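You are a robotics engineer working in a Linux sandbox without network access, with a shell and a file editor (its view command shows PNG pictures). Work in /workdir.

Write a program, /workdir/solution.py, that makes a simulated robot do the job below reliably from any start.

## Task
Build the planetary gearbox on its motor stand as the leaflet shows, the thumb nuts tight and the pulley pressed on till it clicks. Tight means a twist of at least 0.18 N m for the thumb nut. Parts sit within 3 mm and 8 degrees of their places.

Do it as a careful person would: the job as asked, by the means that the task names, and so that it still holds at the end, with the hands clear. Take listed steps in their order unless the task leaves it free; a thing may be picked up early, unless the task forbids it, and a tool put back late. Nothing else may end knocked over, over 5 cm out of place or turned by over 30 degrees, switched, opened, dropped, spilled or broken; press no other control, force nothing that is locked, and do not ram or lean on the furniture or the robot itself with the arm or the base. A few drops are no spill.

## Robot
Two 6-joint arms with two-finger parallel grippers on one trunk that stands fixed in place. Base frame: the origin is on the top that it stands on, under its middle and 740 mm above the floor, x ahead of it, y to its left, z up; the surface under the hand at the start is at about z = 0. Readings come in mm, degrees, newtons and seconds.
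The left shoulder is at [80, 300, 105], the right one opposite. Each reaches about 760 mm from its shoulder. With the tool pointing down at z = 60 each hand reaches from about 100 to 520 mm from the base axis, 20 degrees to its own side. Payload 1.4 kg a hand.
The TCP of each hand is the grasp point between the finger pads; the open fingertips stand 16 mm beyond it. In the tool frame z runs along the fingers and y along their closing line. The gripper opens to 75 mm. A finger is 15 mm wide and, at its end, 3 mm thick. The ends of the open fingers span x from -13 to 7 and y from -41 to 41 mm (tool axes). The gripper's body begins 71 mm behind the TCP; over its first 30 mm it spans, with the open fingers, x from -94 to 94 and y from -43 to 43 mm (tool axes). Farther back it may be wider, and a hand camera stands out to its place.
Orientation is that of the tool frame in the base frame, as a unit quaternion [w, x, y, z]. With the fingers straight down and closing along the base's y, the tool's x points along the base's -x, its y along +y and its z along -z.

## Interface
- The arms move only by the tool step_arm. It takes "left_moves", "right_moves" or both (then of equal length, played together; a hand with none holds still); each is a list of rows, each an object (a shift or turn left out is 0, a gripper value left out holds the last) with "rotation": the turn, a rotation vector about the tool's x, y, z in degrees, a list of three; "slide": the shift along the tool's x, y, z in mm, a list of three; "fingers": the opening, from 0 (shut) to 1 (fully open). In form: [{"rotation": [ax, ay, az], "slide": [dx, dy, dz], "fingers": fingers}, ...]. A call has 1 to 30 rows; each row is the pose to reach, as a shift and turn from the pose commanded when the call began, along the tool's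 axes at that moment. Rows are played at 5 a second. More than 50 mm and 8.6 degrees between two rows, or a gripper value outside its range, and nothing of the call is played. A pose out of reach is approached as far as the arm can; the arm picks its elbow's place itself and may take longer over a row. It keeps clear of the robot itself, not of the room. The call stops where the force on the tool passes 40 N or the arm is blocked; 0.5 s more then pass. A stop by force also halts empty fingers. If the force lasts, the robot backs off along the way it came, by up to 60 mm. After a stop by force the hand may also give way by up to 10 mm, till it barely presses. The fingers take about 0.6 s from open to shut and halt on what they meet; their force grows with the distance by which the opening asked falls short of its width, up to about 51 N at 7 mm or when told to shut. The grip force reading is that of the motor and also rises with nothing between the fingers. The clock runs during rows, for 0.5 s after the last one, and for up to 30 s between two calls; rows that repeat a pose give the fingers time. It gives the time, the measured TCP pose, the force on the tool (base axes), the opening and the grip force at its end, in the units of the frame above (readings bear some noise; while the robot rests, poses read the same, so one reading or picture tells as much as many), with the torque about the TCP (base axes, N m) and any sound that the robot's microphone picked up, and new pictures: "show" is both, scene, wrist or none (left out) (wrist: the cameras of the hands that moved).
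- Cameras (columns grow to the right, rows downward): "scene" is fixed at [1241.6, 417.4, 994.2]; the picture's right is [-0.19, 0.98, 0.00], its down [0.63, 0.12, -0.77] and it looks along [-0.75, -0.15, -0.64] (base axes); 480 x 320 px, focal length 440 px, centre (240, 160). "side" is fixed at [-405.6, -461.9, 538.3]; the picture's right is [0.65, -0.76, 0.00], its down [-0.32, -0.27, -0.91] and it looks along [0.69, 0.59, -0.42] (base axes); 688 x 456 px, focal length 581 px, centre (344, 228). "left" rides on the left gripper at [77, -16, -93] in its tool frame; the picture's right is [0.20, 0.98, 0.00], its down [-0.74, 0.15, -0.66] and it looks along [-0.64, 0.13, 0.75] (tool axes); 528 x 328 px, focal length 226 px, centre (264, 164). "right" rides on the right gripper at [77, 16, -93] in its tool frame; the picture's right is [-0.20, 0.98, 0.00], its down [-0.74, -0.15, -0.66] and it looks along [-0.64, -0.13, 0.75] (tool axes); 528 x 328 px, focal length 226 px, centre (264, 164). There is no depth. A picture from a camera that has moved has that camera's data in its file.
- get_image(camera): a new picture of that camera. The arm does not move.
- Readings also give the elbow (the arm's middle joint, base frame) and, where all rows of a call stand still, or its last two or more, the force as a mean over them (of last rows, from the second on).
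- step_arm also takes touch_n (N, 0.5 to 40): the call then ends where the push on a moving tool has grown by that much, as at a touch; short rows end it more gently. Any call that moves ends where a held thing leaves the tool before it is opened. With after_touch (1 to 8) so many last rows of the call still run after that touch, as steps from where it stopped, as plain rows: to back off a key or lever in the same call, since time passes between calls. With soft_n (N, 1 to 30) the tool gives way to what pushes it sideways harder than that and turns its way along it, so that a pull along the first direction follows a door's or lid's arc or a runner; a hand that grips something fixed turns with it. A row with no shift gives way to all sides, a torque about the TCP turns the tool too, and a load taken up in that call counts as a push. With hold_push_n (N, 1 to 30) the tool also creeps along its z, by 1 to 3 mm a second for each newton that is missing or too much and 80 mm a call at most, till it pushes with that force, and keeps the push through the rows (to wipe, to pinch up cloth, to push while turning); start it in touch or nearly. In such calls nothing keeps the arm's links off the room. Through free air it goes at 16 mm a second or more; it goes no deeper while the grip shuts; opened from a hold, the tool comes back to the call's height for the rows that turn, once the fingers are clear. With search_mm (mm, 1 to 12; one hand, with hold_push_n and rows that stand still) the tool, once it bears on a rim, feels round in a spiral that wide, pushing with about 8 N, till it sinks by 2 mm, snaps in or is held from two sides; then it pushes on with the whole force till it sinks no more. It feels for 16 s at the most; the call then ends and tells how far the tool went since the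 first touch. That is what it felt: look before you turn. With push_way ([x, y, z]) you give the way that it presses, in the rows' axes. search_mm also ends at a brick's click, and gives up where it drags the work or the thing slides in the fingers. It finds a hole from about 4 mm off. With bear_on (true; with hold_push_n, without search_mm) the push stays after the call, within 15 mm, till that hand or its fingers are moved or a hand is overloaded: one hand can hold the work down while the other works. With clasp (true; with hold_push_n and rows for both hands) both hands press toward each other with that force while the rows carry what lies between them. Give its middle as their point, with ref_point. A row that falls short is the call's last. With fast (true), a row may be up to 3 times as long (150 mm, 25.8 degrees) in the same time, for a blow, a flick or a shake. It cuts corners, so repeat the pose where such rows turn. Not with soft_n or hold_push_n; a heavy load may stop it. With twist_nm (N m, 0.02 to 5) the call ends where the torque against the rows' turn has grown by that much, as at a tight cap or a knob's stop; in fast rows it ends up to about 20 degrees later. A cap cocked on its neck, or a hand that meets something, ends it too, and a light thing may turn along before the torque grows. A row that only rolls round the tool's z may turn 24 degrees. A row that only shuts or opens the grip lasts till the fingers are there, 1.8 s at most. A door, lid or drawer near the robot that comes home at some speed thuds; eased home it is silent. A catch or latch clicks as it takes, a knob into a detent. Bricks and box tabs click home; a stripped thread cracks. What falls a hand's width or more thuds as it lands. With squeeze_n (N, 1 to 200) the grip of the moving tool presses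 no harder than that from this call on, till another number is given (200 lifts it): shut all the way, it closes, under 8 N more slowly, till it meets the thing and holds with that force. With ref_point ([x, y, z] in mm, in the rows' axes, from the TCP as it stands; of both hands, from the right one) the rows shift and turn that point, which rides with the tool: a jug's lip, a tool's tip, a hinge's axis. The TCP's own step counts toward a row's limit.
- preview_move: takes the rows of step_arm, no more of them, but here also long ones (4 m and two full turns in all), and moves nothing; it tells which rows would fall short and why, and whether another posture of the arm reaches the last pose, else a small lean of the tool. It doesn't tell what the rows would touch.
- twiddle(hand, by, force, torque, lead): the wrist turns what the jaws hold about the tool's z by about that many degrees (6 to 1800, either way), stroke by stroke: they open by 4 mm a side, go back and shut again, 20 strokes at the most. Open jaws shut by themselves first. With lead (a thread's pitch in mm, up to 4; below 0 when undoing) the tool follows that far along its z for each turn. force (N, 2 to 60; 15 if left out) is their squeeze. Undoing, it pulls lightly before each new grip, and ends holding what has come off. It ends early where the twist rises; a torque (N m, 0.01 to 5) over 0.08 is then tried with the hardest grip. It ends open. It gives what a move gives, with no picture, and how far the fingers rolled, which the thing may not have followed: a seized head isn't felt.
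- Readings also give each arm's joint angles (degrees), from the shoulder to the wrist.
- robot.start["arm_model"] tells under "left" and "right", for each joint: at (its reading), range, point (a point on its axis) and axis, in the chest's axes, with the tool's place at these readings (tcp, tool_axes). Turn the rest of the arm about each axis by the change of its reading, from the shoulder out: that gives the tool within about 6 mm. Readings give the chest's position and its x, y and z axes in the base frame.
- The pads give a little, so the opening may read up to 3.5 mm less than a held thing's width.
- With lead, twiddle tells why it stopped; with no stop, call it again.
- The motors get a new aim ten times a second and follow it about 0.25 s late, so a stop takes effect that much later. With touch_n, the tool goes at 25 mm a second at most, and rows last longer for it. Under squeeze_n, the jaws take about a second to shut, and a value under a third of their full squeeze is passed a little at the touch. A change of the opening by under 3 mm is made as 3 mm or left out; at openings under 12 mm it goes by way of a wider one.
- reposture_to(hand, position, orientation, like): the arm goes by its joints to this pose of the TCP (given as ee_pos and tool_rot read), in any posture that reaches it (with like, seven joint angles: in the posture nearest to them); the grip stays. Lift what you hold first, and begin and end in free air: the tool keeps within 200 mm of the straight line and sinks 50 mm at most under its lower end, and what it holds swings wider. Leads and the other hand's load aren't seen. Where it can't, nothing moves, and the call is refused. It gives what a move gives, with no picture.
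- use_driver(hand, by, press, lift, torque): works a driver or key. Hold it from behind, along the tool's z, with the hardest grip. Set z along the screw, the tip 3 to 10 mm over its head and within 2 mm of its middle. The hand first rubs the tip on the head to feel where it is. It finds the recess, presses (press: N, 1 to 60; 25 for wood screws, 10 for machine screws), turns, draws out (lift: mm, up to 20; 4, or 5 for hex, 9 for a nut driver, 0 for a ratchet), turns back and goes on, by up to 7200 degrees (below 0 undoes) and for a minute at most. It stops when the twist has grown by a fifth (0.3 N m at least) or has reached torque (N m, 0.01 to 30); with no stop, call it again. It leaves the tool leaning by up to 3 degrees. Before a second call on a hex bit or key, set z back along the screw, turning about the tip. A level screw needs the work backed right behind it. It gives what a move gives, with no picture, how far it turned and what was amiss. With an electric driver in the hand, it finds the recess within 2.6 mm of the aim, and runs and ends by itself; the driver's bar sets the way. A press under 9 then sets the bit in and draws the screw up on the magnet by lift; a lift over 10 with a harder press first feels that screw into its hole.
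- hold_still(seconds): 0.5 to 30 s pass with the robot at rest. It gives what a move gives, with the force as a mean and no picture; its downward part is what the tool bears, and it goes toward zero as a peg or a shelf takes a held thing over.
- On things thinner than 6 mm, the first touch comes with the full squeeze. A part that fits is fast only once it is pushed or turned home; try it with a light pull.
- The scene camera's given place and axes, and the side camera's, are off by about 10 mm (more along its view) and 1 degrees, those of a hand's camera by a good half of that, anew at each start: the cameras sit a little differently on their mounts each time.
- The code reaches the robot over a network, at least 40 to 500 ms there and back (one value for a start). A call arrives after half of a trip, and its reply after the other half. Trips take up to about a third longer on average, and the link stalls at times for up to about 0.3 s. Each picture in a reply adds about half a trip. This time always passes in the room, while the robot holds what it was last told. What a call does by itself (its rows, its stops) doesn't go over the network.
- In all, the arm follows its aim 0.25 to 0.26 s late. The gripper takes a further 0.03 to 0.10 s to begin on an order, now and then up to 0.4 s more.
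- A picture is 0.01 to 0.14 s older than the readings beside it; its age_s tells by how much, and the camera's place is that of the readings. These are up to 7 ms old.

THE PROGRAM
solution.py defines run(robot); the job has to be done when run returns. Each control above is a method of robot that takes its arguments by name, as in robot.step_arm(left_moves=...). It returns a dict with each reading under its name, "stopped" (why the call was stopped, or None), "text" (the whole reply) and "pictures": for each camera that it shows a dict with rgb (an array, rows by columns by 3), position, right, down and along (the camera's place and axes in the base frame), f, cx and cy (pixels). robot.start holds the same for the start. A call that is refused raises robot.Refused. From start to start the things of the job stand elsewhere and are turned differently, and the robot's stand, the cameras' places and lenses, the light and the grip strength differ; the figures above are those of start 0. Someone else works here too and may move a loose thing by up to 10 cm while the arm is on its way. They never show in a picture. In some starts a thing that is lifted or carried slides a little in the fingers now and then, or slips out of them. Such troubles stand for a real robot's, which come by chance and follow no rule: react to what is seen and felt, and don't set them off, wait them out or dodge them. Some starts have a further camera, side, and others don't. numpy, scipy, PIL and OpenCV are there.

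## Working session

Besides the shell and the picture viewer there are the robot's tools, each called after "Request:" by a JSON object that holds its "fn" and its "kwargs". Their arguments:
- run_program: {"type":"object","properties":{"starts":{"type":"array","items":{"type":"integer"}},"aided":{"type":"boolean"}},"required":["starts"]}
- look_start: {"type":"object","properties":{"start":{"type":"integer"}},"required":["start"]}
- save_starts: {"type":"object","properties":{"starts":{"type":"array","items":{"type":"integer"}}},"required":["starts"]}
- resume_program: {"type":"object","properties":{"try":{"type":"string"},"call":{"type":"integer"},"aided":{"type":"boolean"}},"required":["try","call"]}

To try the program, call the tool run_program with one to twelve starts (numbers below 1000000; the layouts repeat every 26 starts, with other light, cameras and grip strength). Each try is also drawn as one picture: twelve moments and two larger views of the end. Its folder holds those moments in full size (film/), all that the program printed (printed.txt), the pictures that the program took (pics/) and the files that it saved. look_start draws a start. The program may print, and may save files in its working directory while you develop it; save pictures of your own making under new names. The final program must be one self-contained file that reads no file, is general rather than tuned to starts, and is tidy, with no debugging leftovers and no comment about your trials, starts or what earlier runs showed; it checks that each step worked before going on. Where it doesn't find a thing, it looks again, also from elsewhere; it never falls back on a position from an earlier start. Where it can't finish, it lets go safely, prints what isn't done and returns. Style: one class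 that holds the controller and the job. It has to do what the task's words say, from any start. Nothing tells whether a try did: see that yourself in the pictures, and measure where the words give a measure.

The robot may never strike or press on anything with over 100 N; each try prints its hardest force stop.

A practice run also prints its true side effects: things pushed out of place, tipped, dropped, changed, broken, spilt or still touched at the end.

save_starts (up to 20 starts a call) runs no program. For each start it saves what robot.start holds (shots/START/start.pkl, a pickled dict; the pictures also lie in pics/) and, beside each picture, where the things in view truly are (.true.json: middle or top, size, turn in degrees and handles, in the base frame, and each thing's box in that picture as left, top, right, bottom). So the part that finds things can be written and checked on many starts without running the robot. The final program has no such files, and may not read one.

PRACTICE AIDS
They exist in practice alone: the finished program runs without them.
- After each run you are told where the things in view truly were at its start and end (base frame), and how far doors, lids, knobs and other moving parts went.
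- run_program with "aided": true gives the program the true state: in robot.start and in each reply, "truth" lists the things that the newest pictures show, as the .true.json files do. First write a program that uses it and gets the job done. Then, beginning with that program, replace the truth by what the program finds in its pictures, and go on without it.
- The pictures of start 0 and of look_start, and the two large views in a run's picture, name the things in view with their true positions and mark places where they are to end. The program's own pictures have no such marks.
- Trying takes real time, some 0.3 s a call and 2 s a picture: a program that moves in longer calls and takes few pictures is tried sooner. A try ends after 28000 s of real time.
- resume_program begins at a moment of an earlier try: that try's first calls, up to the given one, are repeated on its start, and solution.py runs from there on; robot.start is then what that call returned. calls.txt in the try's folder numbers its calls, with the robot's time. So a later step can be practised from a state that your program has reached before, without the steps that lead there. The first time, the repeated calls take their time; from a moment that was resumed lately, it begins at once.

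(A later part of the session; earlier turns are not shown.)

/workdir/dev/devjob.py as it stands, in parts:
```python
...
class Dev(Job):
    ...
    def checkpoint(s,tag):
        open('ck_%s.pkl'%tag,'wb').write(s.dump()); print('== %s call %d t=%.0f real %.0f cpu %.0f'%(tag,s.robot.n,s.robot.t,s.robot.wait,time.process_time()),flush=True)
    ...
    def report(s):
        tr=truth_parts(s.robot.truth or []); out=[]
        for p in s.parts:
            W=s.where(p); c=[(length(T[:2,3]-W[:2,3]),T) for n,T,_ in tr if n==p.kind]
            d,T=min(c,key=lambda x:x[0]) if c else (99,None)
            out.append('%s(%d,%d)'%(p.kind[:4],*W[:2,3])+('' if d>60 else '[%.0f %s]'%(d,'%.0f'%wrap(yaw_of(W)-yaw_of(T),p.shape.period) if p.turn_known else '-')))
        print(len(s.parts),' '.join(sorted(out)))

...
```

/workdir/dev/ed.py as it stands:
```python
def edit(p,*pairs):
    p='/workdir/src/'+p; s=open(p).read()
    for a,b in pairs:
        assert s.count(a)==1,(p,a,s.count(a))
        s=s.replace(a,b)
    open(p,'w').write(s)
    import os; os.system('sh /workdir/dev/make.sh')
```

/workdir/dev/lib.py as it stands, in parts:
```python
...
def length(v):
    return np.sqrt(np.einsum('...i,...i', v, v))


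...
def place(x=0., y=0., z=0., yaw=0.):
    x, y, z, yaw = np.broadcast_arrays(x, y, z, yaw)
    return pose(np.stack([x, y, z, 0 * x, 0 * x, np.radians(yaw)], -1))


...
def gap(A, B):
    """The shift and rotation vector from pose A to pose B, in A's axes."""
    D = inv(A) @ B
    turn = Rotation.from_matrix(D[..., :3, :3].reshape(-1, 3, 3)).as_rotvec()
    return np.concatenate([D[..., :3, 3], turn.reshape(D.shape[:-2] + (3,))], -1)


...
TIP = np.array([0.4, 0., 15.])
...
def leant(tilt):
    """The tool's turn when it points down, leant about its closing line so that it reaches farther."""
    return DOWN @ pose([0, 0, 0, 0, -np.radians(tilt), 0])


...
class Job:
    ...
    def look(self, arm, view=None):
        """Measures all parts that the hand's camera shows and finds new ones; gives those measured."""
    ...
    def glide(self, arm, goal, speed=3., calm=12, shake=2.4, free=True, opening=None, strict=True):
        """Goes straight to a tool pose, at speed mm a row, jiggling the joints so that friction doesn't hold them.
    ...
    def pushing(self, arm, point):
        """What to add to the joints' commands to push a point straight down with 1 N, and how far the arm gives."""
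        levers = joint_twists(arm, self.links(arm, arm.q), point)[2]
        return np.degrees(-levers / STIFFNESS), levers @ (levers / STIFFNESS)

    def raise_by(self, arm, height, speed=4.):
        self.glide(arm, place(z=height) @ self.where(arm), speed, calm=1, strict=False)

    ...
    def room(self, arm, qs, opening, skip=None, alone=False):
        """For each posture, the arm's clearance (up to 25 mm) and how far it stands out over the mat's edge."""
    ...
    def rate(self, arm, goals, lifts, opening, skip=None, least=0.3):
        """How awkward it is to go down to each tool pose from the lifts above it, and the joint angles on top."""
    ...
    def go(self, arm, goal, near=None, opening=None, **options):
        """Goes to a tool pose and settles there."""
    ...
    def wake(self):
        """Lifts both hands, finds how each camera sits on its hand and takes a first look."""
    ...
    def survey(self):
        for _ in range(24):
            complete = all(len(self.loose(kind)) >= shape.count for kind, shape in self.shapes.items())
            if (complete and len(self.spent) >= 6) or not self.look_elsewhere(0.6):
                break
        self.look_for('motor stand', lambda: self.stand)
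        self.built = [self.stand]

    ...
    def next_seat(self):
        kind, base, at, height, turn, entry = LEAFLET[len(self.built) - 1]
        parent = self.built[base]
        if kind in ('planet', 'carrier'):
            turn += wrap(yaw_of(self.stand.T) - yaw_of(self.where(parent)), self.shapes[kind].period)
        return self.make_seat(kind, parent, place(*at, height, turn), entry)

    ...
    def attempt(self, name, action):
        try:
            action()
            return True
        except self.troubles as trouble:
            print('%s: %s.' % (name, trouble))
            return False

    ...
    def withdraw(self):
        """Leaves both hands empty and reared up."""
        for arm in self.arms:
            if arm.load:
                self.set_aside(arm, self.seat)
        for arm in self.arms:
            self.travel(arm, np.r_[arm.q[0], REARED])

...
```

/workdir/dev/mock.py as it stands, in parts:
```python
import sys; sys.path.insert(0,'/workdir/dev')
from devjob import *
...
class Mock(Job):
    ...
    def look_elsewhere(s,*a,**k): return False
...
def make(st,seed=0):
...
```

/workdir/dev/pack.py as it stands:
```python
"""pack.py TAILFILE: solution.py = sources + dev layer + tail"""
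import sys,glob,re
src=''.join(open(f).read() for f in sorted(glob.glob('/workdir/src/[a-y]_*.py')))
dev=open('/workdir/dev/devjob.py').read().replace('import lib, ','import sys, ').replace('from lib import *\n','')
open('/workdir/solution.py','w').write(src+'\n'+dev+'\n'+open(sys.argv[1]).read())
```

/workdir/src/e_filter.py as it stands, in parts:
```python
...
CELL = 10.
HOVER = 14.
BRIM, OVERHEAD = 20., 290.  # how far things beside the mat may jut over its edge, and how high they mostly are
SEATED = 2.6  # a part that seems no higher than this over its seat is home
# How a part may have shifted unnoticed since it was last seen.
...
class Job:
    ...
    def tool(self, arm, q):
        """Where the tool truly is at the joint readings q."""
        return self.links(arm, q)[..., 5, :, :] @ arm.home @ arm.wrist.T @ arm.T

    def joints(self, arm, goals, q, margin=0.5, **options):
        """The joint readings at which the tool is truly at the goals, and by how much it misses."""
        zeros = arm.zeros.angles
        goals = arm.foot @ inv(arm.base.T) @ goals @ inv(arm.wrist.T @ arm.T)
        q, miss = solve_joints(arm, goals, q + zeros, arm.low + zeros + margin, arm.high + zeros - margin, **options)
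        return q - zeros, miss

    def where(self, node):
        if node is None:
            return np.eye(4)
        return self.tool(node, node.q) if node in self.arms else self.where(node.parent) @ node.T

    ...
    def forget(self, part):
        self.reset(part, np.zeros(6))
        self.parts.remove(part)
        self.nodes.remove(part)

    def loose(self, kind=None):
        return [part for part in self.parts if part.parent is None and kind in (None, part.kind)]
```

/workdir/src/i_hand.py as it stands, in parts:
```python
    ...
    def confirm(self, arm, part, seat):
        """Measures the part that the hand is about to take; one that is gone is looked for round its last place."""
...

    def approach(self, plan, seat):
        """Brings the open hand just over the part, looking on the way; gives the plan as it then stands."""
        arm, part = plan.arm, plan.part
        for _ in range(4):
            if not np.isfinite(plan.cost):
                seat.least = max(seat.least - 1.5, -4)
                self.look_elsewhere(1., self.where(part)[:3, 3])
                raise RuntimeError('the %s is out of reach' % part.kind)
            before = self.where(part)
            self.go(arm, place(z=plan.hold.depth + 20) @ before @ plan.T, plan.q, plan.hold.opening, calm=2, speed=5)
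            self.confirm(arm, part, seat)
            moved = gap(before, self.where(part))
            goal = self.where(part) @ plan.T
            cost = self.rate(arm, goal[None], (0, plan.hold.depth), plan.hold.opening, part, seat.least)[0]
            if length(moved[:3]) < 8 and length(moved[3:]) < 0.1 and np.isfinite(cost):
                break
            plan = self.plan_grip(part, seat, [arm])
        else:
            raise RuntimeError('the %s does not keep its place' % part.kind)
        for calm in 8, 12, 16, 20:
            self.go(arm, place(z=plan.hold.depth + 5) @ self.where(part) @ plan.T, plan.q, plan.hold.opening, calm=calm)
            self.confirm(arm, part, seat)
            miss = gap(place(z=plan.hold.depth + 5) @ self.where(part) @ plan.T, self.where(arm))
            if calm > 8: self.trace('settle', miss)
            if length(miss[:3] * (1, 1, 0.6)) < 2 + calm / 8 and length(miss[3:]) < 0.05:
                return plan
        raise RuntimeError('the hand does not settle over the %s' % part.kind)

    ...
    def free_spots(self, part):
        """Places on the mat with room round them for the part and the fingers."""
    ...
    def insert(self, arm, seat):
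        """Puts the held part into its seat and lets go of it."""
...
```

```bash
cd /workdir; cp -r src src_037a; cat > /tmp/e.py <<'E'
import sys; sys.path.insert(0,'/workdir/dev')
from ed import edit
edit('i_hand.py',
("""            if not np.isfinite(plan.cost):
                seat.least = max(seat.least - 1.5, -4)
                self.look_elsewhere(1., self.where(part)[:3, 3])
                raise RuntimeError('the %s is out of reach' % part.kind)
""","""            if not np.isfinite(plan.cost):
                if min(length(gap(a.foot, self.where(part))[:2]) for a in self.arms) > HANDY:
                    self.draw_nearer(part, seat)
                else:
                    seat.least = max(seat.least - 1.5, -4)
                    self.look_elsewhere(1., self.where(part)[:3, 3])
                raise RuntimeError('the %s was out of reach' % part.kind)
"""),
("""    def approach(self, plan, seat):
""","""    def draw_nearer(self, part, seat):
        \"\"\"Drags a part that lies too far off for any grip towards an arm, under the shut fingers, leant flat.\"\"\"
        above, options = part.shape.height + 15, []
        for arm in self.arms:
            outward = place(yaw=np.degrees(np.arctan2(*gap(arm.foot, part.T)[1::-1])))
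            for short, tilt, roll in itertools.product((0, 0.3, 0.6), (42, 48, 54, 60), (-90, 90)):
                reach = outward @ place(-short * part.shape.radius, 0, 4) @ leant(tilt) @ place(yaw=roll) @ place(*-TIP)
                cost, q = self.rate(arm, place(*part.T[:2, 3]) @ reach[None], (0, above), 0, part)
                options.append((cost[0] + 20 * short, arm, reach, q[0]))
        cost, arm, reach, q = min(options, key=lambda option: option[0])
        if not np.isfinite(cost):
            return self.look_elsewhere(1., part.T[:3, 3])
        for _ in range(2):
            self.go(arm, place(*part.T[:2, 3], above) @ reach, q, 0, calm=6, strict=False)
            self.confirm(arm, part, seat)
        start, spots = place(*part.T[:2, 3]) @ reach, self.free_spots(part)[0]
        shifts = spots - part.T[:3, 3]
        order = (length(shifts) + 3 * np.maximum(length(spots - arm.foot[:3, 3]) - HANDY, 0)).argsort()[:12]
        paths = self.joints(arm, place(*shifts[order].T[..., None] * np.linspace(0, 1, 25)) @ start, q)[0]
        best = np.argmax([min(self.room(arm, path, 0, part)[0].min(), 2) for path in paths])
        self.glide(arm, start, calm=2, free=False, strict=False)
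        self.play(arm, paths[best] + 3 * self.pushing(arm, part.T[:3, 3])[0])
        self.play(arm, np.array([arm.q] * 2))
        seat.near = spots[order[best]]
        self.forget(part)
        self.raise_by(arm, above + 15)

    def approach(self, plan, seat):
"""))
edit('e_filter.py',("HOVER = 14.\n","HOVER = 14.\nHANDY = 600.  # up to how far from an arm's foot any part can be gripped\n"))
E
python3 /tmp/e.py; cat dev/tail_seek.py
cat > /tmp/t23.py <<'E'
import sys; sys.path.insert(0,'/workdir/dev')
from mock import *
j=make(23); p=max(j.loose('carrier'),key=lambda p:p.T[0,3]); seat=j.next_seat()
pl=j.play
def play(arm,path,*a,**k):
    print(arm.side,len(path),path[-1].round(),(j.tool(arm,path[-1])@place(*TIP))[:3,3].round(), j.room(arm,path,0,p)[0].min().round(1)); return pl(arm,path,*a,**k)
j.play=play; t=time.time(); j.draw_nearer(p,seat); print(seat.near,time.time()-t)
E
OMP_NUM_THREADS=1 python3 /tmp/t23.py
```

```text
def work(j,arm,seat,steps,depth,shake):
    part=arm.load; n=len(steps); phase=np.linspace(0,1,n)
    path=j.joints(arm,j.where(seat.parent)@seat.T@pose(steps)@inv(part.T),arm.q)[0]
    J=joint_twists(arm,j.links(arm,arm.q),j.where(part)[:3,3]); push=-J[2]/STIFFNESS; push=np.degrees(push/-(J[2]@push))
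    swing=shake*np.minimum(1,5*(1-phase))*(-1)**np.arange(n)
    j.play(arm,path+(depth*np.ones(n))[:,None]*push+swing[:,None]*j.jiggle(arm,arm.q))
    return j.misfit(part,seat)
def spiral(j,arm,seat,h,n=4):
    centre=np.zeros(2); out=[]
    for k in range(n):
        phase=np.linspace(0,1,30); size=np.minimum(0.2+phase*1.0,5*(1-phase)); ang=360*3.3*phase+j.random.uniform(0,360)
        m=work(j,arm,seat,np.c_[centre+polar(2.2*size,ang),np.full(30,h),np.zeros((30,3))],4*np.minimum(1,phase*8),1.8); out.append(m[:3].round(1))
        if m[2]<h-2.5: break
        centre-=0.6*m[:2]
    print('     spirals',*out); return m
def sweep(j,arm,seat,h,tilt,weave,shake):
    a=j.random.uniform(0,360); k=np.arange(30)
    d=np.interp(k,(0,3,7,17,24,29),(1.5,2.5,2.5,-2.5,-2,0)); t=np.interp(k,(0,3,17,24),(tilt/2,tilt,tilt,0)); depth=np.interp(k,(2,7,17,24),(0,4,4,5)); w=weave*np.sin(k*1.2)*np.interp(k,(6,8,24,29),(0,1,1,0))
    return work(j,arm,seat,np.c_[polar(d,a)+polar(w,a+90),np.interp(k,(2,6),(h+2,h)),polar(np.radians(t),a+90),0*k],depth,shake)
def run(robot):
    st=int(os.getcwd().split('start')[-1]); j=Dev(robot,'/workdir/runs/032_start%d/ck_fail1.pkl'%st); j.note(robot.start)
    seat=j.seat_now; arm=[a for a in j.arms if a.load][0]; part=arm.load; res={}
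    ways={'t3':lambda h:sweep(j,arm,seat,h,3,0,1.8),'t3w':lambda h:sweep(j,arm,seat,h,3,1.2,1.8),'t4.5':lambda h:sweep(j,arm,seat,h,4.5,0.8,1.2),'spiral':lambda h:spiral(j,arm,seat,h)}
    for name in [k for _ in range(6) for k in ways]:
        for _ in range(4):
            j.raise_by(arm,5); off=place(*polar(1.0,j.random.uniform(0,360)))
            j.glide(arm,j.over(arm,seat,seat.entry+3),calm=10); j.watch(arm); T=seat.T; seat.T=T@off
            j.glide(arm,j.over(arm,seat,seat.entry-2),speed=1.5,calm=6,free=False); m0=j.misfit(part,seat)
            if m0[2]>3.5: break
            seat.T=T; print('   went in at once')
        else: continue
        t0=j.robot.t; m=ways[name](m0[2]-0.5); seat.T=T; ok=m[2]<m0[2]-3; res.setdefault(name,[]).append(int(ok))
        j.watch(arm)
        print(name,'off',off[:2,3],'before',m0*DEG,'after',m*DEG,'OK' if ok else 'no','%.0f s'%(j.robot.t-t0),'true',j.true_misfit(part,seat),flush=True)
    print(res); j.true_stack()
left 10 [-30. -25.  72.  84.  90.   0.] [242. 405. 354.] 25.0
right 29 [ 24.  70.  39.  11.  94. -88.] [757. -53.  42.] 25.0
right 7 [ 24.  70.  39.  11.  94. -88.] [757. -53.  42.] 25.0
right 7 [ 24.  70.  39.  11.  94. -88.] [757. -53.  42.] 25.0
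right 15 [ 24.  73.  42.   5.  94. -88.] [757. -53.   4.] -13.1
right 25 [ 21.  51.  90. -15.  91. -88.] [ 663. -115.  -34.] -78.1
right 2 [ 21.  51.  90. -15.  91. -88.] [ 663. -115.  -34.] -72.0
right 15 [ 21.  44.  89.  -7.  91. -88.] [ 663. -115.   19.] -71.1
[ 680. -110.    0.] 1.4215354919433594
```

```bash
cd /workdir; cat > /tmp/e.py <<'E'
import sys; sys.path.insert(0,'/workdir/dev')
from ed import edit
edit('i_hand.py',("options.append((cost[0] + 20 * short, arm, reach, q[0]))","options.append((cost[0] + 10 * short + tilt / 4, arm, reach, q[0]))"))
E
python3 /tmp/e.py; OMP_NUM_THREADS=1 python3 /tmp/t23.py
cat > dev/tail_rake.py <<'E'
def run(robot):
    st=int(os.getcwd().split('start')[-1]); j=Dev(robot); j.t0=time.time()
    try:
        j.wake(); j.survey(); print('spent',len(j.spent),'missing',{k:s.count-len(j.loose(k)) for k,s in j.shapes.items() if s.count!=len(j.loose(k))})
        far=lambda p:min(length(gap(a.foot,p.T)[:2]) for a in j.arms)
        if st%26 in (23,14,6,24):
            j.seat=j.next_seat()
            for _ in range(2 if st%26==23 else 1):
                p=max(j.loose(),key=far); print('RAKE',p.kind,p.T[:2,3],far(p)); spot=p.T[:3,3].copy()
                j.attempt('rake',lambda:j.draw_nearer(p,j.seat)); print('to',j.seat.near); j.look(j.active); j.report()
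                print([(t['name'],t['centre'],t['tilt']) for t in j.robot.truth if length(np.array(t['centre'][:2])-spot[:2])<130])
        j.withdraw()
    except Exception: traceback.print_exc(file=sys.stdout,limit=-3); j.checkpoint('end')
E
python3 dev/pack.py dev/tail_rake.py
```

```text
left 10 [-30. -25.  72.  84.  90.   0.] [242. 405. 354.] 25.0
right 29 [ 24.  70.  39.  11.  94. -88.] [757. -53.  42.] 25.0
right 7 [ 24.  70.  39.  11.  94. -88.] [757. -53.  42.] 25.0
right 7 [ 24.  70.  39.  11.  94. -88.] [757. -53.  42.] 25.0
right 15 [ 24.  73.  42.   5.  94. -88.] [757. -53.   4.] -13.1
right 25 [ 21.  51.  90. -15.  91. -88.] [ 663. -115.  -34.] -78.1
right 2 [ 21.  51.  90. -15.  91. -88.] [ 663. -115.  -34.] -72.0
right 15 [ 21.  44.  89.  -7.  91. -88.] [ 663. -115.   19.] -71.1
[ 680. -110.    0.] 1.4302825927734375
```

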